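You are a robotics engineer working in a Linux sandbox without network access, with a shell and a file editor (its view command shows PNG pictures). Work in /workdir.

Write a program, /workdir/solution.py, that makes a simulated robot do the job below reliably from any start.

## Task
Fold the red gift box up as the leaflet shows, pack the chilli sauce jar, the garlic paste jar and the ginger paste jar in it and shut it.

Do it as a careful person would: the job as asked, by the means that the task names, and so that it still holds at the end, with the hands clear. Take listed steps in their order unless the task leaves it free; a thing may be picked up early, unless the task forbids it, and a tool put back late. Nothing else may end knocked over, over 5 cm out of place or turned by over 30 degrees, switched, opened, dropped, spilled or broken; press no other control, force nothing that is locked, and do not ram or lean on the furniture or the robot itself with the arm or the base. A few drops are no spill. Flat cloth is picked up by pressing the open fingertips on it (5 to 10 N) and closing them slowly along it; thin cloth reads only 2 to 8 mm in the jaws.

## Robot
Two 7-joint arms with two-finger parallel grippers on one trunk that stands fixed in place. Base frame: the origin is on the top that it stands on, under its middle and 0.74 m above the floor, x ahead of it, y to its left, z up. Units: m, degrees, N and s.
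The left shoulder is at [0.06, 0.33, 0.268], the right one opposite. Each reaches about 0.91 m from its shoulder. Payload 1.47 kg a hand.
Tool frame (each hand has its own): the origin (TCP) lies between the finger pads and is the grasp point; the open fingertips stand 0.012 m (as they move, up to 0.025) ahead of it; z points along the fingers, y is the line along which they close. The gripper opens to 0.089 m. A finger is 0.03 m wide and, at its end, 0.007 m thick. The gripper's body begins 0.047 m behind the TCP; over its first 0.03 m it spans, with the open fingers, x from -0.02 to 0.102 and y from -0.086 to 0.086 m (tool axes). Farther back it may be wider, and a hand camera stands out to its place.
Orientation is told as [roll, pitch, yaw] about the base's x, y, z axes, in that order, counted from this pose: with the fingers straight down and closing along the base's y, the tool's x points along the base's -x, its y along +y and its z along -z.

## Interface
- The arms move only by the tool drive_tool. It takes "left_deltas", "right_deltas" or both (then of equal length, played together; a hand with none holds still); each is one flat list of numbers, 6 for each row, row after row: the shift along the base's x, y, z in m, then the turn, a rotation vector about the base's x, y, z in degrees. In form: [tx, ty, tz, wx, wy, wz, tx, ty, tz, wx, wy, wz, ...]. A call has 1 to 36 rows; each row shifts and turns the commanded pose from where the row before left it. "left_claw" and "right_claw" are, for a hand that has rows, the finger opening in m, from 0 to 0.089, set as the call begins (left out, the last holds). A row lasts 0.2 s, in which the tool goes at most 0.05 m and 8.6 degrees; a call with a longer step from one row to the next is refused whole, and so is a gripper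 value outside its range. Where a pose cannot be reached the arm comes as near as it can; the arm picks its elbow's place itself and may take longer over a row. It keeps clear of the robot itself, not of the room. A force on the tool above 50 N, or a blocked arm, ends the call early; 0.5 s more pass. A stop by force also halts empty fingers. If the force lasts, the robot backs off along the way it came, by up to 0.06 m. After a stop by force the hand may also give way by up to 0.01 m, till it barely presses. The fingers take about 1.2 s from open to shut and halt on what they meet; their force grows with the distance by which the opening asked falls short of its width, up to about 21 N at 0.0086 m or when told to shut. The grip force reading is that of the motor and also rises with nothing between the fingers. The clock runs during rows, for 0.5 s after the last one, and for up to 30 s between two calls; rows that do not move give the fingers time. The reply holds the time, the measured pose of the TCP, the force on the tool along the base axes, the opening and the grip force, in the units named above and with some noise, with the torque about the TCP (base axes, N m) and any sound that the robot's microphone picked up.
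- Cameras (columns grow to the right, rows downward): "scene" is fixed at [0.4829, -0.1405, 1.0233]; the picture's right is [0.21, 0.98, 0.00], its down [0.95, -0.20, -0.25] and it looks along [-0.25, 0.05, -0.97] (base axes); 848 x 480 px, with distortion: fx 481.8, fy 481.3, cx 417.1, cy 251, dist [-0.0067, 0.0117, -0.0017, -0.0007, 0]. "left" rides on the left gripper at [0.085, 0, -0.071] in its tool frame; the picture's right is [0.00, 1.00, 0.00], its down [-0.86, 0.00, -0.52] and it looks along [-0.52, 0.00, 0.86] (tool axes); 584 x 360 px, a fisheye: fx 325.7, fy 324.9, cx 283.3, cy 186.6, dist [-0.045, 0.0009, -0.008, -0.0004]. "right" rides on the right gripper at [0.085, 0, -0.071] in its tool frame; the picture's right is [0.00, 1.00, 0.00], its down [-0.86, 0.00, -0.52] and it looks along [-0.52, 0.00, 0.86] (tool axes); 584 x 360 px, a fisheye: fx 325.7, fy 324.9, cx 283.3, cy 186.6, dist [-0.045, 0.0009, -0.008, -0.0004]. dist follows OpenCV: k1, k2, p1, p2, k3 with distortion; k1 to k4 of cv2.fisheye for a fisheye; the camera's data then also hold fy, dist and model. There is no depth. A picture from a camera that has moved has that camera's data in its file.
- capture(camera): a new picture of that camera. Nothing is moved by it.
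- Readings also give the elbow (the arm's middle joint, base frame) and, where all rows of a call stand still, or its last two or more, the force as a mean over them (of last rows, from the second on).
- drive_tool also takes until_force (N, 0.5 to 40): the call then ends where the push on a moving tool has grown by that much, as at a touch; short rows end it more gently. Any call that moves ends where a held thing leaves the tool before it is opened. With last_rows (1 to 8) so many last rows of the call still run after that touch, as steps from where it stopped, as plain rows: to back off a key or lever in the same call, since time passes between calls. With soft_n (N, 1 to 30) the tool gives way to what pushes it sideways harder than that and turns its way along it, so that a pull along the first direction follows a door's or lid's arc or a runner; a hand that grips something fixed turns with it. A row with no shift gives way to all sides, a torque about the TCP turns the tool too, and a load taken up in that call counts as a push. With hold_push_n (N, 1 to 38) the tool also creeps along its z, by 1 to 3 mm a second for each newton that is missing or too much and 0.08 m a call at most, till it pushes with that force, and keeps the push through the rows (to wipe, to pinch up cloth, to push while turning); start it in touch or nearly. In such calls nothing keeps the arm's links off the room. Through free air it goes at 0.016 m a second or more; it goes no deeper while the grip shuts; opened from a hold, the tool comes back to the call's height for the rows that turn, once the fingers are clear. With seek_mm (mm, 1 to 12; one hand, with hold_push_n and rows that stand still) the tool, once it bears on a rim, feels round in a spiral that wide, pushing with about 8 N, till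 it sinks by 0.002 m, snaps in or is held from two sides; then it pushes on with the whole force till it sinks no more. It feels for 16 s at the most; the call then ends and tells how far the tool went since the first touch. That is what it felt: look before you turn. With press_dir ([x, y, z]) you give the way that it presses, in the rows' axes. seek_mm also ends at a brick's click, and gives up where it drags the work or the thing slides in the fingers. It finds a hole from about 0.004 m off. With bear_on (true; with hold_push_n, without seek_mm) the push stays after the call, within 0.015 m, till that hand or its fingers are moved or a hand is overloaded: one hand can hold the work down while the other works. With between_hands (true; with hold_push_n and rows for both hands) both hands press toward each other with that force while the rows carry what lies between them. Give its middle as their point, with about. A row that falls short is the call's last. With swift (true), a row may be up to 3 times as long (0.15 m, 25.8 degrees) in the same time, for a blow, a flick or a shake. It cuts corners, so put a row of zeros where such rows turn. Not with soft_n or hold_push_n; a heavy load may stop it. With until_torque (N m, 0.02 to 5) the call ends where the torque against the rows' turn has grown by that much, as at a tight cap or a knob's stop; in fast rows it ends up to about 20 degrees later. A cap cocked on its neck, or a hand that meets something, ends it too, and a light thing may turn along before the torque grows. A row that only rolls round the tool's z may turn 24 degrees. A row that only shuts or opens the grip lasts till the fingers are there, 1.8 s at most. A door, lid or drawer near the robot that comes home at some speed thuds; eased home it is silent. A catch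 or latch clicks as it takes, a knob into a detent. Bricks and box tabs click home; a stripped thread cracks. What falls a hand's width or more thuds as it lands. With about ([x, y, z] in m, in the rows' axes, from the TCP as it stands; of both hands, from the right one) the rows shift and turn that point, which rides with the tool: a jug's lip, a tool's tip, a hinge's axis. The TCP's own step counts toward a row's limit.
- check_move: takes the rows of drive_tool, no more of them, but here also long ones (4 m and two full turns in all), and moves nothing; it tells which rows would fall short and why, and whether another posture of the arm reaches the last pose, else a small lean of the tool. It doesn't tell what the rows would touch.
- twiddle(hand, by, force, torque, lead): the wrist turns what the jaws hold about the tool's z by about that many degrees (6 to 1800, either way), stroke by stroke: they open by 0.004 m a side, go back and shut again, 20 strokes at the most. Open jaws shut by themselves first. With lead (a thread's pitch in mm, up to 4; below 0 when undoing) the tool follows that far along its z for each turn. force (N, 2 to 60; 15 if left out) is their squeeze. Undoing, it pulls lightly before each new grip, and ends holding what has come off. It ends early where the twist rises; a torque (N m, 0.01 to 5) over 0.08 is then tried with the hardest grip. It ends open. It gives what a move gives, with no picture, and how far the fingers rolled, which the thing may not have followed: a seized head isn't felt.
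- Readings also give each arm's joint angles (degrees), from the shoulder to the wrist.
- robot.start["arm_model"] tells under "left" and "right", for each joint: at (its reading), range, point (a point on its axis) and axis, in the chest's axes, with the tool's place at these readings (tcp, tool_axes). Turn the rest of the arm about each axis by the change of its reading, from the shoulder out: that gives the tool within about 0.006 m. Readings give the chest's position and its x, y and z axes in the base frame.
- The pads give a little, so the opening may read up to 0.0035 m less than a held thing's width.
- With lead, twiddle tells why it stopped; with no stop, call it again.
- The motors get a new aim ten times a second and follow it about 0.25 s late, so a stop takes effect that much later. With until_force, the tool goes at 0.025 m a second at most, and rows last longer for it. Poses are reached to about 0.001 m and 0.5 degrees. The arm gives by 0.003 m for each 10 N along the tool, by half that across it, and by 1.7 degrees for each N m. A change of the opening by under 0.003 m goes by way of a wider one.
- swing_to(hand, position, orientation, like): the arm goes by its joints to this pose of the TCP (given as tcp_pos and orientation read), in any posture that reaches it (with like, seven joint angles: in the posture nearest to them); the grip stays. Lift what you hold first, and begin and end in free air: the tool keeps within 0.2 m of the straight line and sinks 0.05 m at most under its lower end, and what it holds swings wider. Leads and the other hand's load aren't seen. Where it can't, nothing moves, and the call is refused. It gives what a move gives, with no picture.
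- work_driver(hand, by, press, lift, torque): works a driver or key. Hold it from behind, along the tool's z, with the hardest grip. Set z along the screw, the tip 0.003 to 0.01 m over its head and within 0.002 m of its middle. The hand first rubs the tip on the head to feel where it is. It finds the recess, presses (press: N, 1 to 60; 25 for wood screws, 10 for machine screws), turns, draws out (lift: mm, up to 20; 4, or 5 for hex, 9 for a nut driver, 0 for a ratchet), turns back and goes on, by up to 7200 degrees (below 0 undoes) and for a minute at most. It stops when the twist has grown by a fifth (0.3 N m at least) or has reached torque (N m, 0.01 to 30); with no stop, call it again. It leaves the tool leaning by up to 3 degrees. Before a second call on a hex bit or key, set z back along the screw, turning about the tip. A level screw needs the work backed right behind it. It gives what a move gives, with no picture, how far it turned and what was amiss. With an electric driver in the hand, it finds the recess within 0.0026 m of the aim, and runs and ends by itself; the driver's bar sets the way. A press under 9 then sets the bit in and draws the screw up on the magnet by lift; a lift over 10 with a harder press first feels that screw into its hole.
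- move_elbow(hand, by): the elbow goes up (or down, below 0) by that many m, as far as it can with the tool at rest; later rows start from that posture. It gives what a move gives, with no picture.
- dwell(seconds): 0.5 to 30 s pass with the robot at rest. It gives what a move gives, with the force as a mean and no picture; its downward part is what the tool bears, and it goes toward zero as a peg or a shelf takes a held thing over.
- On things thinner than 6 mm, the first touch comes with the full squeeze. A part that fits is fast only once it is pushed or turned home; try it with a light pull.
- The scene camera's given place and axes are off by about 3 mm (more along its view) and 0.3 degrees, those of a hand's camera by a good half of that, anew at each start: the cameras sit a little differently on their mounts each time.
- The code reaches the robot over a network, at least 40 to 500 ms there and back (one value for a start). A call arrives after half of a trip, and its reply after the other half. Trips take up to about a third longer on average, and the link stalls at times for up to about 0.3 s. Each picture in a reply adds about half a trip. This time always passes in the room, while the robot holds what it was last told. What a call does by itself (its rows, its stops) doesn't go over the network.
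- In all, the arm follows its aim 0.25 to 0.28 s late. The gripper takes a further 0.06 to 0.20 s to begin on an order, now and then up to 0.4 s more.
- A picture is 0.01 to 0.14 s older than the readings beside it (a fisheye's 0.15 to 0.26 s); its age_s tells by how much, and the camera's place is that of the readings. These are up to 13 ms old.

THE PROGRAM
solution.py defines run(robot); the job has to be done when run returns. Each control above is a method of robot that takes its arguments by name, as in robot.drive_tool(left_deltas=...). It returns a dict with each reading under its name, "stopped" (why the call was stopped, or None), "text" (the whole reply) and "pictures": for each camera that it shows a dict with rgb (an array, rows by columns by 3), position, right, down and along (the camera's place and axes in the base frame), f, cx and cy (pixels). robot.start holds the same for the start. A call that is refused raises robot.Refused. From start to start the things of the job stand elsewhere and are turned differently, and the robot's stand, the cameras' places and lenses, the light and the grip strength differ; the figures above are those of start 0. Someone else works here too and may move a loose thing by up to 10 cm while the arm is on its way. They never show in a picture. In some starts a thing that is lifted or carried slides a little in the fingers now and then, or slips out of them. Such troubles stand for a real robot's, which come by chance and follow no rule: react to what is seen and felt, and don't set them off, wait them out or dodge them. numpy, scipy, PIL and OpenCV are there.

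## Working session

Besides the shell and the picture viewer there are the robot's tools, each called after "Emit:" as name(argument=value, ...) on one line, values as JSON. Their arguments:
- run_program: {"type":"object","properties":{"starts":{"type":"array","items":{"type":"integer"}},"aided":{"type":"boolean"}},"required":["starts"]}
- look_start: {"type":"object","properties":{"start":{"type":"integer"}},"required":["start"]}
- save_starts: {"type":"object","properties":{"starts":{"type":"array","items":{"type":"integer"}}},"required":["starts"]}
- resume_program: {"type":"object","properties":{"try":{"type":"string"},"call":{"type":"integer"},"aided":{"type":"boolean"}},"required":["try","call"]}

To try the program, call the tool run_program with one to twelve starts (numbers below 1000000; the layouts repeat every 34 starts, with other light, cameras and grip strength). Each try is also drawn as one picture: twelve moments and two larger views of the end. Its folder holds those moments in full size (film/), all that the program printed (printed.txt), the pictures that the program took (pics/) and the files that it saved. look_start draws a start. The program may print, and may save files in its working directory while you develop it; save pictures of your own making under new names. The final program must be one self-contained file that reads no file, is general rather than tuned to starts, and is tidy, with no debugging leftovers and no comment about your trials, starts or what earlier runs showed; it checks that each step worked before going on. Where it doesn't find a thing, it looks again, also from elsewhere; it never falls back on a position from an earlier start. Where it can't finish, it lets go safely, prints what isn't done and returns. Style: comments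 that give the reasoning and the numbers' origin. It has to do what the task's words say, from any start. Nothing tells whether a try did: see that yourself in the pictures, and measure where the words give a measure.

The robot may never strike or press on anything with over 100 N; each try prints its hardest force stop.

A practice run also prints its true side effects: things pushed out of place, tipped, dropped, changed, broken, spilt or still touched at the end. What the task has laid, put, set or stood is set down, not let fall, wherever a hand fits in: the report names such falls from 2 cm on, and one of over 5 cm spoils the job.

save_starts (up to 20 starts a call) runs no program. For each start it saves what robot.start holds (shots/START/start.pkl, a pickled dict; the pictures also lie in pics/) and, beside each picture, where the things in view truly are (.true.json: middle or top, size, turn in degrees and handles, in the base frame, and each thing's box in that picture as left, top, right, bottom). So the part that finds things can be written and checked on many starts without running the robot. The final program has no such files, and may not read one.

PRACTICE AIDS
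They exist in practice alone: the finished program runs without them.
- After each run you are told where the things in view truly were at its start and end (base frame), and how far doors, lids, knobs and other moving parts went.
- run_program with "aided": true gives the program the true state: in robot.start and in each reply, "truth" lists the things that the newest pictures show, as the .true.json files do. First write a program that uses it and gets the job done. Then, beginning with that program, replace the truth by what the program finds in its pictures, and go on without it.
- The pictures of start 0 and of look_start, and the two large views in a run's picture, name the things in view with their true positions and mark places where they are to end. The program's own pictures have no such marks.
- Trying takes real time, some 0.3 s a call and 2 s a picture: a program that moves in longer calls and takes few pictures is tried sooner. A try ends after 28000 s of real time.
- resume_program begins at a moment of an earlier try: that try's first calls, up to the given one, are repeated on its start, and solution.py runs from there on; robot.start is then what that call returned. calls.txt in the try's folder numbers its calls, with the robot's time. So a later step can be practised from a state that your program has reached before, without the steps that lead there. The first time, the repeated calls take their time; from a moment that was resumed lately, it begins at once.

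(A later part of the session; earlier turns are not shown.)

```bash
cd /workdir && ls runs | tail -5; d=$(ls -d runs/087*); cat $d/log.txt | head -60; cat tr.sh; cat w/dev.py
```

```text
085_start147
085_start148
085_start189
086_start35
087_start35
[68s] survey: box 82,-163,-83  | est  ey0.48
jars [[362, -459], [183, 199], [23, -479]] wall 769
[170s] 0 slide the leaflet aside: box 82,-163,-83  | est  ey0.50
[205s] 1 clear the table: box 82,-163,-83 err 1.1 0.2 0.06  ey0.48
  jars [[269, 344], [363, -460], [23, -479]] []
[348s] 2 turn the blank round: box 192,34,24 err 0.3 -0.7 -0.06  ey0.49
[389s] 3 lay the blank straight: box 257,-5,84 err 0.1 -0.3 0.06  ey0.47
[443s] 4 raise the front wall: box 256,-6,84 err -1.0 -0.7 0.13 f=54 | est f=63 ey0.45
[714s] 5 raise the back wall: box 292,40,92 err -0.2 -0.7 0.08 be+=-8 f=24 ey0.47
[717s] 6 crease the back wall: box 292,40,92  | est b=83 be+=-10 be-=-10 f=26 ey0.43
[755s] 7 crease the front wall: box 288,40,90 err -0.6 -0.4 -0.01 be+=-8 f=81 ey0.44
[832s] 8 fold the ears in: box 265,-31,65 err -0.2 -1.0 -0.14 be+=88 f=76 fe+=90 ey0.45
[919s] 9 fold the ears in: box 264,29,116 err 0.0 -0.2 -0.28 be-=88 f=76 fe+=90 fe-=90 ey0.45
  ** heard: click, click 977.8
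[995s] 10 roll a side wall in: box 248,-21,78 err 0.1 -0.8 0.02 be+=90 be-=88 f=89 fe+=90 fe-=90 i+=96 o+=90 r+=84 | est fe+=98 fe-=95 ey0.46
  ** heard: click, click 1044.0
[1058s] 11 roll a side wall in: box 232,-1,91 err -0.1 -0.1 -0.15 be+=90 f=89 fe-=90 i+=98 i-=99 o+=90 o-=90 r+=82 r-=80 | est fe-=96 ey0.45
[1188s] 12 pack the jars: box 234,-0,90 err 0.2 -0.3 -0.03 be+=90 f=86 fe+=90 fe-=90 i+=98 i-=99 o+=90 o-=90 r+=82 r-=80 | est fe+=98 fe-=96 ey0.46
  jars [] [[-1, -5], [-54, -5], [50, -5]]
[1232s] 13 crease the tuck flap: box 231,2,90 err 0.1 -0.5 -0.03 tf=58 fe+=90 fe-=90 i+=99 i-=99 o+=90 o-=90 r+=80 r-=80 | est fe+=98 fe-=96 ey0.45
[1319s] 14 shut the lid: box 222,3,87 b=91 tf=88 f=86 fe+=90 i+=97 i-=98 l=91 o+=90 o-=90 r+=84 r-=82 w+=88 w-=88 | est tf=83 fe+=98 w+=78 w-=78 ey0.49
[1423s] 15 put the leaflet back: box 222,2,87  | est b=90 be+=90 be-=90 tf=84 f=87 fe+=98 fe-=96 i+=99 i-=99 l=94 o+=90 o-=90 r+=81 r-=81 w+=77 w-=78 ey0.49
#!/bin/bash
# tr.sh run t0 t1 [grep]
d=$(ls -d /workdir/runs/$1* | head -1)
awk -v a=$2 -v b=$3 '$2>=a && $2<=b' $d/trace.txt | grep -E "${4:-.}" | cut -d'|' -f1${J:+,2} | cut -d' ' -f2-

# ======================= development harness (never part of the final file) =======================
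import pickle, base64, json, zlib, copy, time as _time
TN={'front wall':'front','back wall':'back','lid':'lid','tuck flap':'flap'}
for _s,_e in (('left','-'),('right','+')):
    for _a,_b in (('front ear','front ear'),('back ear','back ear'),('lid wing','wing'),('outer wall','outer'),('wall top','ridge'),('inner wall','inner')): TN[_s+' '+_a]=_b+_e
class Spy:
    def __init__(s,r): s.r=r; s.start=r.start; s.Refused=r.Refused; s.truth={}; s.fresh={}; s.shots=[]; s.t=0; s.n=0; s.fmax=0; s.ymax=0
    def __getattr__(s,k):
        def f(**kw):
            o=getattr(s.r,k)(**kw); s.n+=1
            if 'time_s' in o: s.t=o['time_s']
            if 'left_elbow' in o: s.last=o; P,X,_=s.job.arms.skeleton('left',np.array(o['left_joint angles'])); s.ymax=max(s.ymax,(P[3,1]+130*abs(X[3,1])+58*length(X[3,[0,2]]))/1000)
            if k=='capture':
                t={x['name'].replace('red gift box ',''):x for x in o.get('truth') or []}; s.truth.update(t); s.fresh.update(t)
                s.shots.append((kw['camera'],int(o['pictures'][kw['camera']]['rgb'].sum())))
            elif k!='check_move':
                s.fresh={}
                import sys; fr=sys._getframe(1); names=[]
                while fr and len(names)<3:
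                    if fr.f_code.co_name not in ('move','go','note','<lambda>','carry_out','run','move_both'): names.append(fr.f_code.co_name)
                    fr=fr.f_back
                with open('trace.txt','a') as tf: tf.write(f"{s.n} {s.t:.0f} {'<'.join(names[:2])} "+' '.join(h[0].upper()+('*' if h+'_deltas' in kw else ' ')+','.join(f'{x*1000:.0f}' for x in o[h+'_tcp_pos'])+' F'+','.join(f'{x:.0f}' for x in o.get(h+'_mean force',o[h+'_wrist_force']))+f" w{o[h+'_width']*1000:.1f}" for h in SIGN)+f" ey{o['left_elbow'][1]*1000:.0f},{o['right_elbow'][1]*1000:.0f} {(o['stopped'] or '')[:60]} |{o['left_joint angles']}{o['right_joint angles']}\n")
                if o.get('stopped') and 'until_force' not in kw and 'held thing' not in o['stopped']: print('  STOP',s.t,o['stopped'][:90])
                for l in o['text'].split('\n'):
                    if l.startswith('heard'): log('  **',l,s.t)
            return o
        return f
def log(*a,**k):
    with open('log.txt','a') as f: print(*a,file=f)
def true_box(t):
    if 'red gift box' not in t: return None
    loc={'left outer wall':(-98.3,0),'right outer wall':(98.3,0),'front wall':(0,-56.5),'back wall':(0,56.5)}
    A=[(0,0)]; W=[t['red gift box']['centre'][:2]]
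    for k in loc:
        if k in t: A.append(loc[k]); W.append(t[k]['pivot'][:2])
    A=np.array(A,float)@[1,1j]; W=np.array(W)@[1000,1000j]
    a=np.angle(((W-W.mean())*np.conj(A-A.mean())).sum()+8000*np.exp(1j*np.radians(t['red gift box']['yaw'])))
    c=(W-A*np.exp(1j*a)).mean(); return vec(c.real,c.imag,0),float(np.degrees(a))
def true_folds(t): return {TN[k]:x['now'] for k,x in t.items() if k in TN and 'now' in x}
def short(f): return ' '.join(f"{''.join(w[0] for w in k.rstrip('+-').split())+k[-1]*(k[-1] in '+-') if k!='flap' else 'tf'}={v:.0f}" for k,v in sorted(f.items()) if abs(v)>1.5)
def install(job,spy):
    E=job.eyes; look0=E.look; recs=[]
    def look(*a,**k):
        n=len(spy.shots); v=look0(*a,**k)
        with open('looks.pkl','ab') as f: pickle.dump(dict(t=spy.t,tag=getattr(job,'tag',''),shots=spy.shots[n:],truth=dict(spy.fresh),reading={k:x for k,x in job.arms.reading.items() if k not in ('pictures','text','truth')},folds=dict(job.box.folds) if job.box else None,box=(job.box.centre,job.box.yaw) if job.box else None),f)
        return v
    E.look=look; fit0=E.fit
    def fit(*a,**k): E.last=fit0(*a,**k); return E.last
    E.fit=fit
    if USE_TRUTH:
        def locate(box,views,unsure=()):
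            tb=true_box(spy.fresh) or true_box(spy.truth); box.centre,box.yaw=tb; box.folds.update(true_folds(spy.fresh))
            if 'lid' not in spy.fresh and box.folds['wing-']>80 and 'lid' in unsure: box.folds['lid']=90
            return True
        E.locate=locate; E.calibrate=lambda *a:None
        E.has_moved=lambda box,views:bool(true_box(spy.fresh)) and length(true_box(spy.fresh)[0]-box.centre)>8
        def find_jars(views,near=None):
            J=[vec(*x['centre'][:2])*1000 for k,x in spy.truth.items() if k.endswith('jar')]
            return J if near is None else sorted(J,key=lambda j:length(j-near))[:1]
        E.find_jars=find_jars
def report(job,spy,tag):
    b=job.box; tb=true_box(spy.fresh); tf=true_folds(spy.fresh)
    err='' if not tb else ' err %.1f %.1f %.2f'%(*(b.centre-tb[0])[:2],b.yaw-tb[1])
    est={k:b.folds[k] for k in b.folds if not tf or (k in tf and abs(tf[k]-b.folds[k])>4)}
    (print if 'FAIL' in tag or spy.ymax>job.left_wall/1000-0.01 else log)(f"[{spy.t:.0f}s] {tag}: box {b.centre[0]:.0f},{b.centre[1]:.0f},{b.yaw:.0f}{'' if USE_TRUTH else err} {short(tf)}{' | est '+short(est) if est and not USE_TRUTH else ''} ey{spy.ymax:.2f}",flush=True); spy.ymax=0
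def mark(job,spy,name):
    job.arms.note(spy.dwell(seconds=0.5))
    st={k:(tuple(v) if isinstance(v,Leaflet) else v) for k,v in job.__dict__.items() if k not in ('arms','eyes','views','box','failed_grips')}
    ey={k:v for k,v in job.eyes.__dict__.items() if k not in ('robot','arms') and not callable(v)}
    blob=base64.b64encode(zlib.compress(pickle.dumps((st,job.box.__dict__,ey,{h:tuple(p) for h,p in job.arms.aim.items()},spy.truth,spy.start['arm_model'])))).decode()
    with open('marks.txt','a') as f: f.write(json.dumps([name,spy.t,blob])+'\n')
def run(robot):
    spy=Spy(robot); first=0
    if RESUME:
        st,bx,ey,aim,spy.truth,spy.start['arm_model']=pickle.loads(zlib.decompress(base64.b64decode(RESUME[2])))
    job=spy.job=Job(spy); install(job,spy); steps=job.steps()
    if RESUME:
        st={k:(Leaflet(*v) if k.startswith('leaflet') and v else v) for k,v in st.items()}
        job.__dict__.update(st); job.box=Box((0,0),0); job.box.__dict__.update(bx); job.eyes.__dict__.update(ey); job.arms.aim={h:Pose(*p) for h,p in aim.items()}; first=int(RESUME[0])
    else:
        job.tag='survey'; job.survey(); report(job,spy,'survey'); log('jars',np.round(job.jars).astype(int).tolist(),'wall',job.left_wall)
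    if "HOOK" in globals():
        try: HOOK(job,spy)
        except SystemExit: return
    try:
        for i in range(first,min(LAST+1,len(steps))):
            job.tag=str(i); mark(job,spy,str(i)); job.carry_out(steps[i]); report(job,spy,f'{i} {steps[i].what}')
            if steps[i].with_jars: log('  jars',np.round(job.jars).astype(int).tolist(),np.round(job.packed).astype(int).tolist())
    except (Unfinished,Trouble,robot.Refused) as e:
        report(job,spy,f'FAILED at {i}: {e}'); job.get_clear()
    print('ended',job.tag,'calls',spy.n,'cpu',round(_time.process_time()))
```

```bash
cd /workdir && sed -n 330,606p src/e_folding.py
```

```text
        box = self.box
        state = max(states, key=lambda state: self.eyes.evidence(
            Card(box.centre, box.yaw, box.folds | self.side_flap(state)), views))
        box.folds.update(self.side_flap(state))
        return state

    def fold_side(self, side):
        """Raise the side flap, roll it in over the ears and push its tabs into the floor's slots."""
        box, arms = self.box, self.arms
        worker, helper = box.face(side)
        other_side_done = -side in self.latched
        state = self.tell_side_flap(self.views, [FLAT, (15, 0, 0), (30, 0, 0), (45, 0, 0), (45, 20, 20), CURLED])
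        if other_side_done:
            self.hold_side_wall(helper, v=2, z=28)
        else:
            def grip(above):
                return box.put((68, -57.5 - 0.03 * above, 48 + above), box.lean(0, -2, camera=0), TCP)

            self.take_hold(helper, [box.put((100, -90, 130), box.lean(0, -5, camera=-70)), grip(55)],
                           grip(0), "front wall", 3)
        self.slide_box(helper, *side_place(side))
        self.look()
        if state == CURLED:
            self.take_up_curled_flap(worker)
        else:
            self.raise_side_flap(worker, helper, 100 if other_side_done else SIDE_END)
            if self.tell_side_flap(self.eyes.look([worker]), [FLAT, UPRIGHT]) == FLAT:
                raise Trouble("the finger has missed the side flap")
            box.folds.update(self.side_flap((45, 0, 0)))  # where it would spring back to
            self.push_inner_wall_over(worker)
        both_tabs = arms.clicks + 2
        try:
            self.roll_in(worker, lambda: arms.clicks >= both_tabs)
        finally:
            if arms.clicks >= both_tabs:
                self.latched.add(side)
            box.folds.update(self.side_flap(LATCHED if side in self.latched else CURLED))
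        self.let_go_of_wall(worker)
        arms.go(worker, box.put((-190, -70, 170), box.lean(0, -5)))
        if other_side_done:
            self.slide_box(helper, *self.packing_place)
        self.let_go_of_wall(helper)

    def raise_side_flap(self, worker, helper, pivot):
        """The helper tips the box about u = pivot till the flap's end is 36 up; a finger goes under it."""
        box, arms = self.box, self.arms
        inner_face = vec(0, 6.5 * self.inner_finger(), TIP[2])

        def finger(place, lean):
            return box.put(place, box.lean(-lean, -5), inner_face)

        def under_flap(angle, reach, lean):
            return finger((-SIDE_HINGE - reach * cos(angle) - HALF_CARD * sin(angle), -3,
                           HALF_CARD + reach * sin(angle) - HALF_CARD * cos(angle)), lean)

        level = arms.aim[helper]
        tipping = np.cross(box.way((-1, 0, 0)), UP) * np.degrees(36 / (pivot + SIDE_END))
        arms.move({worker: [finger((-262, -3, 120), 28), finger((-255, -3, 40), 28)],
                   helper: [level, level.turned(tipping, box.point((pivot, 0, 0)))]}, jaws={worker: 0})
        arms.go(worker, finger((-248, -3, 10), 28), finger((-226, -3, 10), 28), step=12)
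        arms.move({worker: [under_flap(13, 126, 28)], helper: [level.shifted(-UP)]}, step=8)
        arms.go(worker, *[under_flap(*where) for where in (
            (25, 124, 28), (40, 122, 28), (55, 120, 26), (67, 117, 22), (79, 114, 16), (91, 112, 10))],
            step=12, hold=2)

    def inner_finger(self):
        """The sign of the tool's y axis at the worker's finger that is nearer the box."""
        return np.sign(self.box.lean(0, 0)[:, 1] @ self.box.way((1, 0, 0)))

    def push_inner_wall_over(self, hand):
        """With the jaws open by 50, the outside of the inner finger pushes the upright flap's top inward."""
        def pushing(angle, reach, out, forward):
            place = (-SIDE_HINGE + reach * sin(angle) - HALF_CARD * cos(angle), 10,
                     WALL + HALF_CARD + reach * cos(angle) + HALF_CARD * sin(angle))
            return self.box.put(place, self.box.lean(-out, -forward), vec(14.5, 31.5 * self.inner_finger(), 22.8))

        self.arms.go(hand, pushing(15, 44, 15, 8), jaws=50, hold=4)
        self.arms.go(hand, *[pushing(*where) for where in (
            (30, 44, 15, 12), (45, 44, 12, 16), (60, 44, 8, 20), (75, 46, 4, 25))], step=8)

    def take_up_curled_flap(self, hand):
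        """A flap whose tabs did not take stands half open, its inner wall pointing in. The outer finger
        pushes it upright; the hand leans out, so that the inner finger stays above the inner wall."""
        def pushing(u, z, width):
            pad = vec(14.5, -width / 2 * self.inner_finger(), np.interp(width, [50, 89], [22.8, 12]))
            return self.box.put((u, 10, z), self.box.lean(-17, -25), pad)

        self.arms.go(hand, pushing(-180, 150, 89), pushing(-160, 60, 89), jaws=89)
        self.arms.go(hand, *[pushing(u, z, 89) for u, z in ((-150, 42), (-122, 46), (-103, 53))], step=8, hold=2)
        self.arms.go(hand, pushing(-103, 50, 60), jaws=60, step=2, hold=4)

    def roll_in(self, hand, clicked):
        """Fold the inner wall down, till both tabs have clicked home."""
        box, arms = self.box, self.arms
        edge = vec(14.5, 0, 24)

        def astride(u, z):
            # Leaning 25 forward, the palm will meet the ridge over the middle of the wall.
            return box.put((u, 10, z), box.lean(0, -25), edge)

        def eased(u):
            """It is the inner finger that has to bear, with about 2 N; the two arms give 0.5 mm to a newton."""
            return np.clip(u + 0.3 * (arms.force(hand) @ box.way((1, 0, 0)) - 2), -101, -91)

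        # The inner finger follows the inner wall's arc. The outer one leaves a gap till it is past the
        # top of the outer wall, and then holds that upright.
        arc = ((0, 42, 7), (30, 43, 7), (48, 46, 2), (63, 51, 0))
        for angle, reach, gap in arc[box.folds[box.near("inner")] > 30:]:
            width = gap + 8.2 + reach * cos(angle) + HALF_CARD * sin(angle)
            z = 68.5 - reach * sin(angle) + HALF_CARD * cos(angle)
            arms.go(hand, astride(-100.7 - gap + width / 2, z), jaws=width, step=5, hold=2)
        # The hand rises as the jaws shut: that lets the tabs ride over the floor to their slots.
        for u, z, width in ((-90, 27, 17), (-94, 33, 8), (-95, 36, 0)):
            arms.go(hand, astride(u, z), jaws=width, step=1, hold=2)
            if arms.width(hand) < 13:
                break
        # The palm presses the ridge flat. A light squeeze keeps the tabs over their slots, but its
        # friction takes up to 15 N of the push; once they are in the mouths, loose jaws do better.
        u = eased(-95)
        arms.go(hand, astride(u, 12), jaws=11.5, step=4, hold=2)
        for width, push in ((7.7, 33), (11.5, 20), (7, 37), (11.5, 24), (8.3, 37), (11.5, 28)):
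            arms.go(hand, jaws=width, hold=4)
            for z in (7, 3, 0.5, -2, -4, -6, -8):
                if not clicked() and arms.force(hand)[2] < push:
                    u = eased(u)
                    arms.go(hand, astride(u, z), step=3, hold=2)
            arms.go(hand, astride(u, box.place_of(arms.pose(hand), edge)[2] + 1.5), step=2, hold=2)
            if clicked():
                return

    # --- lid -------------------------------------------------------------------------------------

    def crease_tuck_flap(self):
        """Grip the flap and turn it to 112. It stays at 60, with spring enough to hold the lid shut."""
        box, arms = self.box, self.arms
        worker, helper = box.face(1)

        def grip(lid, flap, above=0):
            along = vec(0, -sin(flap), cos(flap))
            return box.put(on_lid(lid, -40, LID, back_wall=85) + along * (16 + above),
                           tool_axes(box.way(along), box.way((-1, 0, 0))))

        self.hold_side_wall(helper, v=25, z=54)  # behind and above the jars
        self.slide_box(helper, *self.packing_place)
        arms.go(worker, box.put((-170, -20, 270), box.lean(0, -5, camera=-135)), grip(-5, -5, 65), jaws=64)
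        if not arms.go(worker, grip(-5, -5), step=15, touch=6):
            raise Trouble("a finger landed on the tuck flap")
        arms.pinch(worker, 1, 7, "tuck flap")
        arms.go(worker, *[grip(*angles) for angles in between((-5, -5), (-20, 95), 8)], step=12, hold=2)
        arms.go(worker, *[grip(*angles) for angles in between((-20, 95), (5, 65), 3)], step=12)
        box.folds["flap"] = 60
        arms.go(worker, jaws=35, hold=3)
        arms.go(worker, grip(5, 65, 70), box.put((-150, -40, 220), box.lean(0, -15, camera=-130)))
        self.let_go_of_wall(helper)

    def wing_grips(self, wing, lid, jaws_at=None, above=0.0, lean=30.0, back_wall=84.0):
        """Both hands' poses on their wings; they come down along the lid, leaning clear of the flap."""
        box, poses = self.box, {}
        up_the_lid, off_the_lid = vec(0, -sin(lid), cos(lid)), vec(0, -cos(lid), -sin(lid))
        for hand, end in zip(box.face(1), (-1, 1)):
            along, across = (vec(end * cos(angle), 0, 0) + off_the_lid * sin(angle)
                             for angle in (wing, jaws_at or wing))
            top = up_the_lid * cos(lean) + across * sin(lean)
            place = on_lid(lid, end * WING_HINGE, 68, back_wall=back_wall) + 36 * along + above * top
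            poses[hand] = box.put(place, tool_axes(box.way(top), box.way(across)))
        return poses

    def shut_lid(self):
        """Goes on from where the lid is: from a tilt of 35 on, the wings are inside."""
        folds = self.box.folds
        tilt = folds["back"] + folds["lid"] - 88
        if tilt < 35:
            self.lead_wings_in(tilt, (folds["wing-"] + folds["wing+"]) / 2)
            tilt = 45
        if tilt < 60:
            self.lead_flap_in(tilt)
        elif folds["flap"] < 75:
            raise Unfinished("the tuck flap is outside the box")
        self.press_lid_down()
        self.press_ridges_down()

    def lead_wings_in(self, tilt, wing):
        """Sprung wings would land on the side walls, so both are held square while the lid tilts."""
        box, arms = self.box, self.arms
        worker, helper = box.face(1)
        via = {worker: box.put((-150, -40, 200), box.lean(0, -20, camera=-110)),
               helper: box.put((150, -40, 200), box.lean(0, -20, camera=-70))}
        # The jaws come already turned by 42, which spares the wrists; shutting, they turn the wings.
        tilt, turned = max(tilt, -3), max(wing, 42)
        arms.move_both([via, self.wing_grips(wing, tilt, turned, above=50)], jaws=dict.fromkeys(SIGN, 60), hold=2)
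        self.check_box_is_still_there()
        arms.move_both([self.wing_grips(wing, tilt, turned)], step=15)
        arms.move_both([self.wing_grips(turned - 4, tilt, turned)], jaws=dict.fromkeys(SIGN, 0), step=3, hold=3)
        if not all(1 < arms.width(hand) < 7 for hand in SIGN):
            raise Trouble("a wing is not in the jaws")
        arms.move_both([self.wing_grips(wing, lid, lean=lean, back_wall=wall) for wing, lid, lean, wall
                        in np.linspace((turned, min(tilt, 5), 30, 84), (92, 5, 35, 87), 5)], step=12)
        arms.move_both([self.wing_grips(92, lid, lean=lean, back_wall=87)
                        for lid, lean in between((5, 35), (46, 30), 9)], step=8, hold=2)
        box.folds.update({"back": 88, "lid": 44, "wing-": 88, "wing+": 88})
        # A finger keeps the lid from springing up before the second hand lets go.
        arms.go(helper, jaws=16, hold=3)
        arms.go(helper, arms.aim[helper].drawn_back(70), box.put((150, -70, 190), box.lean(10, -30)), step=20)
        self.put_finger_on_lid(45)
        arms.go(worker, jaws=16, hold=3)
        arms.go(worker, arms.aim[worker].drawn_back(70), step=15)

    def put_finger_on_lid(self, tilt):
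        _, hand = self.box.face(1)
        on_lid = self.finger_on_lid(tilt)
        if length(self.arms.aim[hand].place - on_lid.place) > 25:
            self.arms.go(hand, self.box.put((100, 10, 200), on_lid.axes), self.finger_on_lid(tilt, 25), jaws=0)
        self.arms.go(hand, on_lid, step=8)

    def finger_on_lid(self, tilt, gap=0.0):
        box = self.box
        axes = box.lean(np.interp(tilt, [65, 85], [25, 8]), np.interp(tilt, [45, 90], [10, -5]))
        depth = finger_depth(axes, box.way((0, cos(tilt), sin(tilt))))
        return box.put(on_lid(tilt, 52, 88, -HALF_CARD - gap - depth), axes)

    def fork(self, tilt, flap, above=0.0):
        """Pose and opening of jaws that stand astride the fold of lid and flap, 41 down either."""
        half = (180 - flap) / 2
        top = vec(0, -sin(tilt - half), cos(tilt - half))
        place = on_lid(tilt, -38, LID) + top * (HALF_CARD / sin(half) - 41 * cos(half) + above)
        axes = tool_axes(self.box.way(top), self.box.way((-1, 0, 0)))
        return self.box.put(place, axes, vec(0, 0, 22)), 2 * 41 * sin(half)

    def lead_flap_in(self, tilt):
        """The flap has to be bent past 102 to get inside the front wall; a fork does that without
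        pushing the box away."""
        box, arms = self.box, self.arms
        worker, helper = box.face(1)
        self.put_finger_on_lid(tilt)
        arms.go(worker, box.put((-130, -80, 200), box.lean(0, -25, camera=-120)), self.fork(tilt, 60, 55)[0], jaws=76)
        for least, flap in ((0, 60), (46, 78), (47, 92), (49, 103), (51, 113), (52, 121)):
            pose, width = self.fork(max(tilt, least), flap)
            arms.go(worker, pose, jaws=width, step=8, hold=2)
        for tilt in between(max(tilt, 52), 65, 4):
            arms.move_both([{worker: self.fork(tilt, flap)[0], helper: self.finger_on_lid(tilt)}], step=5, hold=2)
            if sum(arms.force(hand)[2] for hand in SIGN) > 16:
                raise Trouble("the tuck flap has landed on the front wall")
        arms.go(worker, jaws=62, hold=3)
        arms.go(worker, self.fork(65, flap, 60)[0], box.put((-170, -30, 220), box.lean(0, -10, camera=-140)))
        box.folds.update({"back": 90, "lid": 64, "flap": 102})

    def press_lid_down(self):
        """Friction of wings and flap keeps the lid where it is put; 3 N move it, more means a jam."""
        box, arms = self.box, self.arms
        _, hand = box.face(1)
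        self.put_finger_on_lid(min(box.folds["back"] + box.folds["lid"] - 89, 85))
        for tilt in (72, 80, 86, 90, 93):
            arms.go(hand, self.finger_on_lid(tilt), step=5, hold=2)
            if arms.force(hand)[2] > 12:
                if tilt < 86:
                    raise Trouble("the lid is jammed")
                break
        arms.go(hand, arms.aim[hand].drawn_back(20), step=4)
        arms.go(hand, arms.aim[hand].drawn_back(60))
        box.folds.update({"lid": 90, "flap": 89})

    def press_ridges_down(self):
        """Each pinch of a side wall has eased its tabs up a little; a fingertip seats them again."""
        box, arms = self.box, self.arms
        self.watch(["lid"])

        def on_ridges(z):
            return {hand: box.put((96 * end, 0, z), box.lean(0, 0)) for hand, end in zip(box.face(1), (-1, 1))}

        arms.move_both([on_ridges(130), on_ridges(76)], jaws=dict.fromkeys(SIGN, 0), hold=2)
        for z in range(68, 56, -2):
            arms.move_both([on_ridges(z)], step=3, hold=2)
            if max(arms.force(hand)[2] for hand in SIGN) > 20:
                break
        arms.move_both([on_ridges(76), on_ridges(130)], step=10)
```

```bash
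cd /workdir && ./tr.sh 087 205 392 | cut -c1-150; echo; ./tr.sh 087 440 530 | cut -c1-150
```

```text
205 settle<stand_back L*386,151,255 F0,0,0 w56.0 R 385,-152,256 F0,-0,-0 w88.8 ey303,-328  
208 mark<<module> L 386,151,255 F-0,-0,0 w56.0 R 385,-152,256 F0,0,0 w88.8 ey303,-328  
212 carry_caged<turn_blank L*199,-10,40 F0,-0,-0 w0.0 R*223,-270,42 F0,0,-1 w0.0 ey247,-342  
214 settle<carry_caged L*193,-11,38 F-0,-0,0 w0.0 R*225,-269,43 F-0,0,-0 w0.0 ey247,-342  
216 carry_caged<turn_blank L*193,-10,24 F0,0,1 w0.0 R*226,-270,30 F-0,0,-0 w0.0 ey232,-336  
218 carry_caged<turn_blank L*192,-10,25 F-0,-0,0 w0.0 R*226,-270,29 F0,-0,-0 w0.0 ey229,-336  
220 carry_caged<turn_blank L*195,8,26 F0,0,0 w0.0 R*248,-249,28 F-2,-2,5 w0.0 ey248,-332  
222 carry_caged<turn_blank L*196,26,24 F-0,-2,4 w0.0 R*273,-227,27 F-0,0,-0 w0.0 ey265,-330  
225 carry_caged<turn_blank L*197,46,25 F-0,-0,-0 w0.0 R*304,-206,27 F-0,-0,1 w0.0 ey275,-325  
228 carry_caged<turn_blank L*197,60,26 F-0,0,0 w0.0 R*325,-179,27 F-1,-1,4 w0.0 ey279,-312  
230 carry_caged<turn_blank L*196,73,24 F-1,-2,3 w0.0 R*345,-153,27 F-3,-3,9 w0.0 ey281,-302  
232 carry_caged<turn_blank L*196,88,25 F0,0,0 w0.0 R*364,-125,27 F-4,-4,13 w0.0 ey288,-286  
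235 carry_caged<turn_blank L*198,99,24 F-0,-0,0 w0.0 R*381,-98,27 F-3,-3,9 w0.0 ey295,-276  
238 carry_caged<turn_blank L*197,108,26 F0,-0,-0 w0.0 R*397,-72,27 F-2,-3,10 w0.0 ey294,-264  
240 carry_caged<turn_blank L*198,117,25 F-0,0,-0 w0.0 R*412,-48,27 F-2,-4,10 w0.0 ey302,-255  
242 carry_caged<turn_blank L*199,123,25 F-0,1,1 w0.0 R*426,-22,27 F-1,-4,9 w0.0 ey304,-244  
244 carry_caged<turn_blank L*201,129,26 F-0,0,0 w0.0 R*438,4,27 F-2,-4,9 w0.0 ey305,-229  
247 carry_caged<turn_blank L*202,135,26 F-1,-0,2 w0.0 R*450,30,27 F-1,-4,9 w0.0 ey307,-217  
249 carry_caged<turn_blank L*204,142,26 F-0,1,1 w0.0 R*460,55,27 F-2,-3,9 w0.0 ey306,-204  
251 carry_caged<turn_blank L*206,145,26 F0,0,1 w0.0 R*470,80,27 F-1,-4,8 w0.0 ey306,-191  
253 carry_caged<turn_blank L*209,149,26 F-0,1,0 w0.0 R*478,103,27 F-1,-3,8 w0.0 ey304,-177  
255 carry_caged<turn_blank L*208,148,154 F-0,1,-0 w0.0 R*478,103,156 F-0,0,0 w0.0 ey349,-207  
258 stand_back<watch L*379,152,254 F0,0,0 w0.0 R*382,-152,256 F-0,-1,-0 w0.0 ey310,-329  
260 settle<stand_back L*386,148,253 F-0,0,-0 w0.0 R*387,-150,255 F0,-0,0 w0.0 ey309,-328  
264 carry_caged<turn_blank L*236,152,39 F0,-0,-1 w0.0 R*482,44,39 F0,0,-0 w0.0 ey310,-206  
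266 settle<carry_caged L*233,153,38 F0,0,-0 w0.0 R*476,47,39 F-0,0,0 w0.0 ey312,-206  
268 carry_caged<turn_blank L*233,153,26 F-0,-0,0 w0.0 R*475,48,25 F-0,0,-0 w0.0 ey306,-204  
270 carry_caged<turn_blank L*233,153,26 F0,0,-0 w0.0 R*475,48,25 F0,-0,-0 w0.0 ey306,-204  
271 carry_caged<turn_blank L*232,154,25 F0,0,0 w0.0 R*476,50,25 F-0,-0,0 w0.0 ey307,-199  
272 carry_caged<turn_blank L*231,153,25 F-0,-0,-0 w0.0 R*477,55,27 F1,-1,3 w0.0 ey306,-199  
274 carry_caged<turn_blank L*230,154,25 F-0,-0,1 w0.0 R*477,59,27 F0,-2,4 w0.0 ey305,-196  
275 carry_caged<turn_blank L*228,154,26 F-0,0,-0 w0.0 R*478,63,27 F1,-2,4 w0.0 ey304,-196  
276 carry_caged<turn_blank L*226,154,26 F0,0,0 w0.0 R*477,67,27 F0,-3,7 w0.0 ey305,-193  
277 carry_caged<turn_blank L*225,153,27 F1,0,2 w0.0 R*478,70,27 F-0,-3,8 w0.0 ey304,-193  
279 carry_caged<turn_blank L*223,152,26 F1,1,2 w0.0 R*478,75,27 F0,-3,7 w0.0 ey305,-191  
280 carry_caged<turn_blank L*221,152,26 F-0,-0,0 w0.0 R*478,78,27 F0,-3,7 w0.0 ey309,-188  
281 carry_caged<turn_blank L*221,151,26 F0,2,3 w0.0 R*478,82,27 F0,-4,9 w0.0 ey303,-187  
282 carry_caged<turn_blank L*218,150,26 F-0,0,0 w0.0 R*478,87,27 F-0,-4,9 w0.0 ey308,-185  
284 carry_caged<turn_blank L*217,150,26 F-0,-0,-0 w0.0 R*478,90,27 F0,-4,9 w0.0 ey310,-182  
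285 carry_caged<turn_blank L*215,150,26 F-0,0,0 w0.0 R*478,94,27 F0,-4,8 w0.0 ey310,-177  
286 carry_caged<turn_blank L*214,150,26 F0,-0,0 w0.0 R*478,97,27 F0,-4,9 w0.0 ey308,-175  
288 carry_caged<turn_blank L*212,149,26 F-0,0,-0 w0.0 R*478,102,27 F2,-4,9 w0.0 ey307,-177  
289 carry_caged<turn_blank L*212,149,26 F-0,0,0 w0.0 R*477,106,27 F1,-3,8 w0.0 ey307,-174  
291 carry_caged<turn_blank L*213,149,156 F0,0,-1 w0.0 R*473,106,154 F-1,-0,0 w0.0 ey352,-200  
294 stand_back<watch L*384,150,254 F0,0,0 w0.0 R*382,-149,256 F-0,0,0 w0.0 ey310,-331  
295 settle<stand_back L 384,150,254 F0,0,0 w0.0 R*385,-149,255 F0,-0,0 w0.0 ey310,-327  
300 carry_caged<turn_blank L*496,27,37 F0,-0,-0 w0.0 R*138,-28,37 F0,0,-1 w0.0 ey272,-300  
302 settle<carry_caged L*496,28,38 F0,-0,0 w0.0 R*137,-29,38 F-0,0,0 w0.0 ey274,-302  
304 carry_caged<turn_blank L*496,29,26 F0,0,-0 w0.0 R*138,-29,26 F-0,-0,-0 w0.0 ey271,-293  
306 carry_caged<turn_blank L*495,29,26 F0,-0,0 w0.0 R*138,-29,25 F0,0,-0 w0.0 ey271,-293  
308 carry_caged<turn_blank L*488,48,27 F1,-2,5 w0.0 R*139,-50,25 F-0,-0,-0 w0.0 ey281,-304  
310 carry_caged<turn_blank L*477,67,27 F2,-2,6 w0.0 R*144,-70,26 F-1,-0,2 w0.0 ey287,-316  
312 carry_caged<turn_blank L*466,88,27 F2,-2,6 w0.0 R*150,-90,25 F-0,-0,0 w0.0 ey295,-326  
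314 carry_caged<turn_blank L*452,108,27 F1,-3,8 w0.0 R*160,-108,25 F-0,0,0 w0.0 ey304,-334  
316 carry_caged<turn_blank L*433,126,27 F2,-2,8 w0.0 R*172,-126,26 F-1,0,1 w0.0 ey306,-338  
319 carry_caged<turn_blank L*415,141,27 F3,-3,10 w0.0 R*185,-140,27 F0,-1,-0 w0.0 ey307,-340  
321 carry_caged<turn_blank L*394,155,27 F4,-3,11 w0.0 R*198,-152,27 F0,-0,0 w0.0 ey306,-338  
323 carry_caged<turn_blank L*369,167,27 F5,-1,11 w0.0 R*217,-163,27 F-0,-0,0 w0.0 ey307,-333  
326 carry_caged<turn_blank L*345,174,27 F5,-1,12 w0.0 R*234,-172,26 F-0,-0,0 w0.0 ey304,-327  
328 carry_caged<turn_blank L*318,179,27 F5,-1,12 w0.0 R*256,-179,27 F-0,-0,-0 w0.0 ey304,-326  
330 carry_caged<turn_blank L*293,180,27 F5,-0,12 w0.0 R*276,-181,25 F-0,0,2 w0.0 ey303,-322  
332 carry_caged<turn_blank L*266,179,27 F4,1,11 w0.0 R*294,-180,25 F-0,-0,3 w0.0 ey308,-317  
334 carry_caged<turn_blank L*256,178,28 F-0,1,2 w0.0 R*300,-179,24 F0,1,0 w0.0 ey308,-315 stopped in row 4 (right hand): the force on the tool passed 
336 get_clear<<module> L*257,177,29 F0,-0,-0 w0.0 R 300,-179,24 F-0,-0,0 w0.0 ey311,-314  
338 get_clear<<module> L*258,177,118 F0,0,-1 w0.0 R 300,-179,24 F0,0,-0 w0.0 ey345,-314  
339 get_clear<<module> L*260,178,171 F0,1,-0 w0.0 R 300,-179,24 F-0,0,1 w0.0 ey350,-314  
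341 get_clear<<module> L 261,178,170 F-0,0,-0 w0.0 R*300,-178,26 F0,-0,-0 w0.0 ey350,-314  
343 get_clear<<module> L 261,178,170 F1,0,-0 w0.0 R*300,-179,115 F-0,0,1 w0.0 ey350,-357  
345 get_clear<<module> L 261,178,170 F-0,-0,0 w0.0 R*301,-179,170 F-1,-0,0 w0.0 ey350,-370  
347 stand_back<watch L*386,149,256 F0,-0,0 w0.0 R*387,-149,256 F0,0,0 w0.0 ey312,-327  
348 swing<stand_back L 386,150,256 F1,-1,1 w0.0 R 387,-149,256 F1,1,0 w0.0 ey304,-327  
350 mark<<module> L 386,150,256 F-0,0,0 w0.0 R 387,-149,256 F0,0,-0 w0.0 ey304,-327  
357 carry_caged<slide_blank L*309,161,42 F-0,0,-0 w0.0 R*79,-99,38 F0,1,-0 w0.0 ey296,-392  
358 settle<carry_caged L*309,159,42 F0,0,-0 w0.0 R 79,-99,38 F0,0,-0 w0.0 ey294,-391  
361 carry_caged<slide_blank L*310,158,29 F0,0,-0 w0.0 R*79,-98,25 F0,0,-0 w0.0 ey293,-364  
362 carry_caged<slide_blank L*310,158,29 F-0,0,-0 w0.0 R*79,-98,25 F-0,0,-0 w0.0 ey293,-364  
365 carry_caged<slide_blank L*300,168,28 F1,0,0 w0.0 R*110,-119,26 F-0,-1,0 w0.0 ey294,-378  
368 carry_caged<slide_blank L*289,176,29 F0,1,0 w0.0 R*141,-133,27 F-2,1,6 w0.0 ey298,-378  
370 carry_caged<slide_blank L*275,182,30 F-0,0,0 w0.0 R*174,-147,27 F-2,0,4 w0.0 ey297,-370  
373 carry_caged<slide_blank L*260,184,28 F-0,0,-0 w0.0 R*208,-157,27 F-4,1,9 w0.0 ey303,-355  
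376 carry_caged<slide_blank L*245,182,28 F0,0,0 w0.0 R*244,-162,27 F-5,-1,13 w0.0 ey303,-337  
378 carry_caged<slide_blank L*231,175,28 F1,2,2 w0.0 R*278,-164,27 F-4,1,10 w0.0 ey299,-325  
381 carry_caged<slide_blank L*215,167,28 F-0,0,-0 w0.0 R*311,-163,27 F-4,-0,10 w0.0 ey301,-313  
383 carry_caged<slide_blank L*201,155,29 F-0,0,0 w0.0 R*346,-158,27 F-4,-0,9 w0.0 ey298,-303  
385 carry_caged<slide_blank L*201,154,158 F0,0,1 w0.0 R*346,-160,155 F0,-1,-0 w0.0 ey330,-360  
388 stand_back<watch L*387,146,256 F1,0,0 w0.0 R*386,-150,254 F-0,-0,0 w0.0 ey309,-333  
389 settle<stand_back L*385,150,255 F-0,0,-0 w0.0 R 386,-150,254 F-0,0,0 w0.0 ey310,-333  
391 mark<<module> L 385,150,255 F-0,0,0 w0.0 R 386,-150,253 F0,0,-0 w0.0 ey310,-333  

441 stand_back<watch L*383,151,254 F0,0,-0 w0.0 R*388,-150,255 F-0,0,0 w0.0 ey302,-328  
443 settle<stand_back L 383,151,254 F-0,0,-0 w0.0 R*385,-149,255 F-0,0,-0 w0.0 ey302,-328  
446 mark<<module> L 383,151,254 F-0,-0,0 w0.0 R 385,-149,255 F-0,0,-0 w0.0 ey302,-328  
449 raise_back_wall<<module> L*358,276,240 F1,-0,-1 w0.0 R 385,-149,255 F0,-0,-0 w0.0 ey317,-328  
453 take_hold<raise_back_wall L 358,276,240 F-0,-0,0 w0.0 R*344,-59,97 F0,-0,-0 w44.1 ey319,-278  
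457 take_hold<raise_back_wall L 358,276,240 F0,1,0 w0.0 R*323,-57,48 F0,1,1 w44.1 ey319,-261  
460 pinch<take_hold L 358,276,240 F-0,0,0 w0.0 R*324,-56,52 F-2,0,6 w2.8 ey319,-263  
463 slide_box<raise_back_wall L 358,276,240 F0,0,0 w0.0 R*418,-3,52 F-3,-1,9 w2.8 ey319,-222  
466 raise_back_wall<<module> L*228,60,83 F0,1,-0 w0.0 R 418,-3,52 F-1,-2,8 w2.8 ey319,-222  
467 pin<raise_back_wall L*230,59,34 F0,-0,-1 w0.0 R 418,-3,52 F-2,-1,9 w2.8 ey271,-222  
469 pin<raise_back_wall L*230,60,26 F-2,7,16 w0.0 R 418,-3,52 F-3,-1,9 w2.8 ey262,-222  
470 press<pin L*230,60,26 F-1,4,12 w0.0 R 418,-3,52 F-3,-1,8 w2.8 ey262,-222  
472 press<pin L*230,60,26 F-2,5,19 w0.0 R 418,-3,52 F-3,-1,9 w2.8 ey262,-222  
473 press<pin L*230,60,26 F1,1,13 w0.0 R 418,-3,52 F-3,-1,9 w2.8 ey262,-222  
474 press<pin L*230,60,26 F1,1,12 w0.0 R 418,-3,52 F-2,-1,9 w2.8 ey262,-222  
476 press<pin L*230,60,26 F-3,3,22 w0.0 R 418,-3,52 F-3,-1,9 w2.8 ey262,-222  
477 press<pin L*230,60,26 F1,0,15 w0.0 R 418,-3,52 F-3,-1,9 w2.8 ey262,-222  
478 press<pin L*230,60,26 F0,0,16 w0.0 R 418,-3,52 F-3,-2,8 w2.8 ey262,-222  
479 press<pin L*230,60,26 F-2,5,27 w0.0 R 418,-3,52 F-3,-1,9 w2.8 ey262,-222  
481 press<pin L*230,60,26 F-2,2,18 w0.0 R 418,-3,52 F-2,-1,9 w2.8 ey262,-222  
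482 press<pin L*230,60,26 F1,0,15 w0.0 R 418,-3,52 F-2,-1,9 w2.8 ey262,-222  
483 press<pin L*230,60,26 F1,0,15 w0.0 R 418,-3,52 F-3,-1,9 w2.8 ey262,-222  
484 press<pin L*230,60,26 F-1,2,20 w0.0 R 418,-3,52 F-3,-1,8 w2.8 ey262,-222  
490 raise_back_wall<<module> L 229,60,26 F-4,3,24 w0.0 R*306,-5,174 F5,-11,20 w2.8 ey262,-303  
494 raise_back_wall<<module> L 230,60,26 F-4,3,24 w0.0 R*389,-5,133 F7,-3,6 w3.2 ey262,-252  
495 unpin<raise_back_wall L*218,61,63 F-0,-1,0 w0.0 R 383,-3,128 F1,1,1 w2.6 ey311,-249  
499 raise_back_wall<<module> L*297,252,218 F0,0,0 w0.0 R 383,-3,128 F-1,-0,-0 w2.6 ey284,-249  
502 raise_back_wall<<module> L 297,252,218 F0,0,-0 w0.0 R*421,-4,57 F-3,-5,19 w4.1 ey284,-221  
504 slide_box<raise_back_wall L 297,252,218 F1,-0,-0 w0.0 R*368,-2,59 F10,-0,16 w2.5 ey284,-230  
506 pin_side_flap<raise_back_wall L*249,251,82 F0,-0,-0 w0.0 R 367,-2,59 F9,0,18 w2.5 ey308,-230  
507 pin<pin_side_flap L*250,252,36 F0,-0,-0 w0.0 R 367,-2,58 F8,0,18 w2.5 ey308,-230  
509 pin<pin_side_flap L*251,252,28 F-5,2,13 w0.0 R 367,-2,58 F8,-0,18 w2.5 ey307,-230  
510 press<pin L*251,252,28 F-5,1,13 w0.0 R 367,-2,58 F8,-0,18 w2.5 ey307,-230  
511 press<pin L*251,252,28 F-5,1,12 w0.0 R 367,-2,58 F8,-0,18 w2.5 ey307,-230  
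513 press<pin L*251,252,28 F-3,3,13 w0.0 R 367,-2,58 F8,-0,18 w2.5 ey307,-230  
514 press<pin L*251,252,28 F-5,2,19 w0.0 R 367,-2,58 F8,0,18 w2.5 ey311,-230  
516 press<pin L*251,252,28 F-7,1,25 w0.0 R 367,-2,58 F8,0,18 w2.5 ey312,-230  
517 press<pin L*251,252,28 F-5,-0,24 w0.0 R 367,-2,58 F8,-0,18 w2.5 ey310,-230  
518 press<pin L*251,252,28 F-2,1,22 w0.0 R 367,-2,58 F8,-0,18 w2.5 ey310,-230  
519 press<pin L*251,252,28 F-0,5,22 w0.0 R 367,-2,58 F8,-1,18 w2.5 ey311,-230  
521 press<pin L*251,252,28 F-4,1,28 w0.0 R 367,-2,58 F8,-0,18 w2.5 ey309,-230  
522 press<pin L*251,252,28 F-2,0,25 w0.0 R 367,-2,58 F8,-0,18 w2.5 ey309,-230  
524 raise_back_wall<<module> L 251,252,28 F-2,1,25 w0.0 R*367,-2,58 F1,-0,-0 w40.2 ey309,-234  
526 raise_back_wall<<module> L 251,252,28 F-2,0,24 w0.0 R*383,-4,112 F0,0,0 w40.2 ey309,-244  
```

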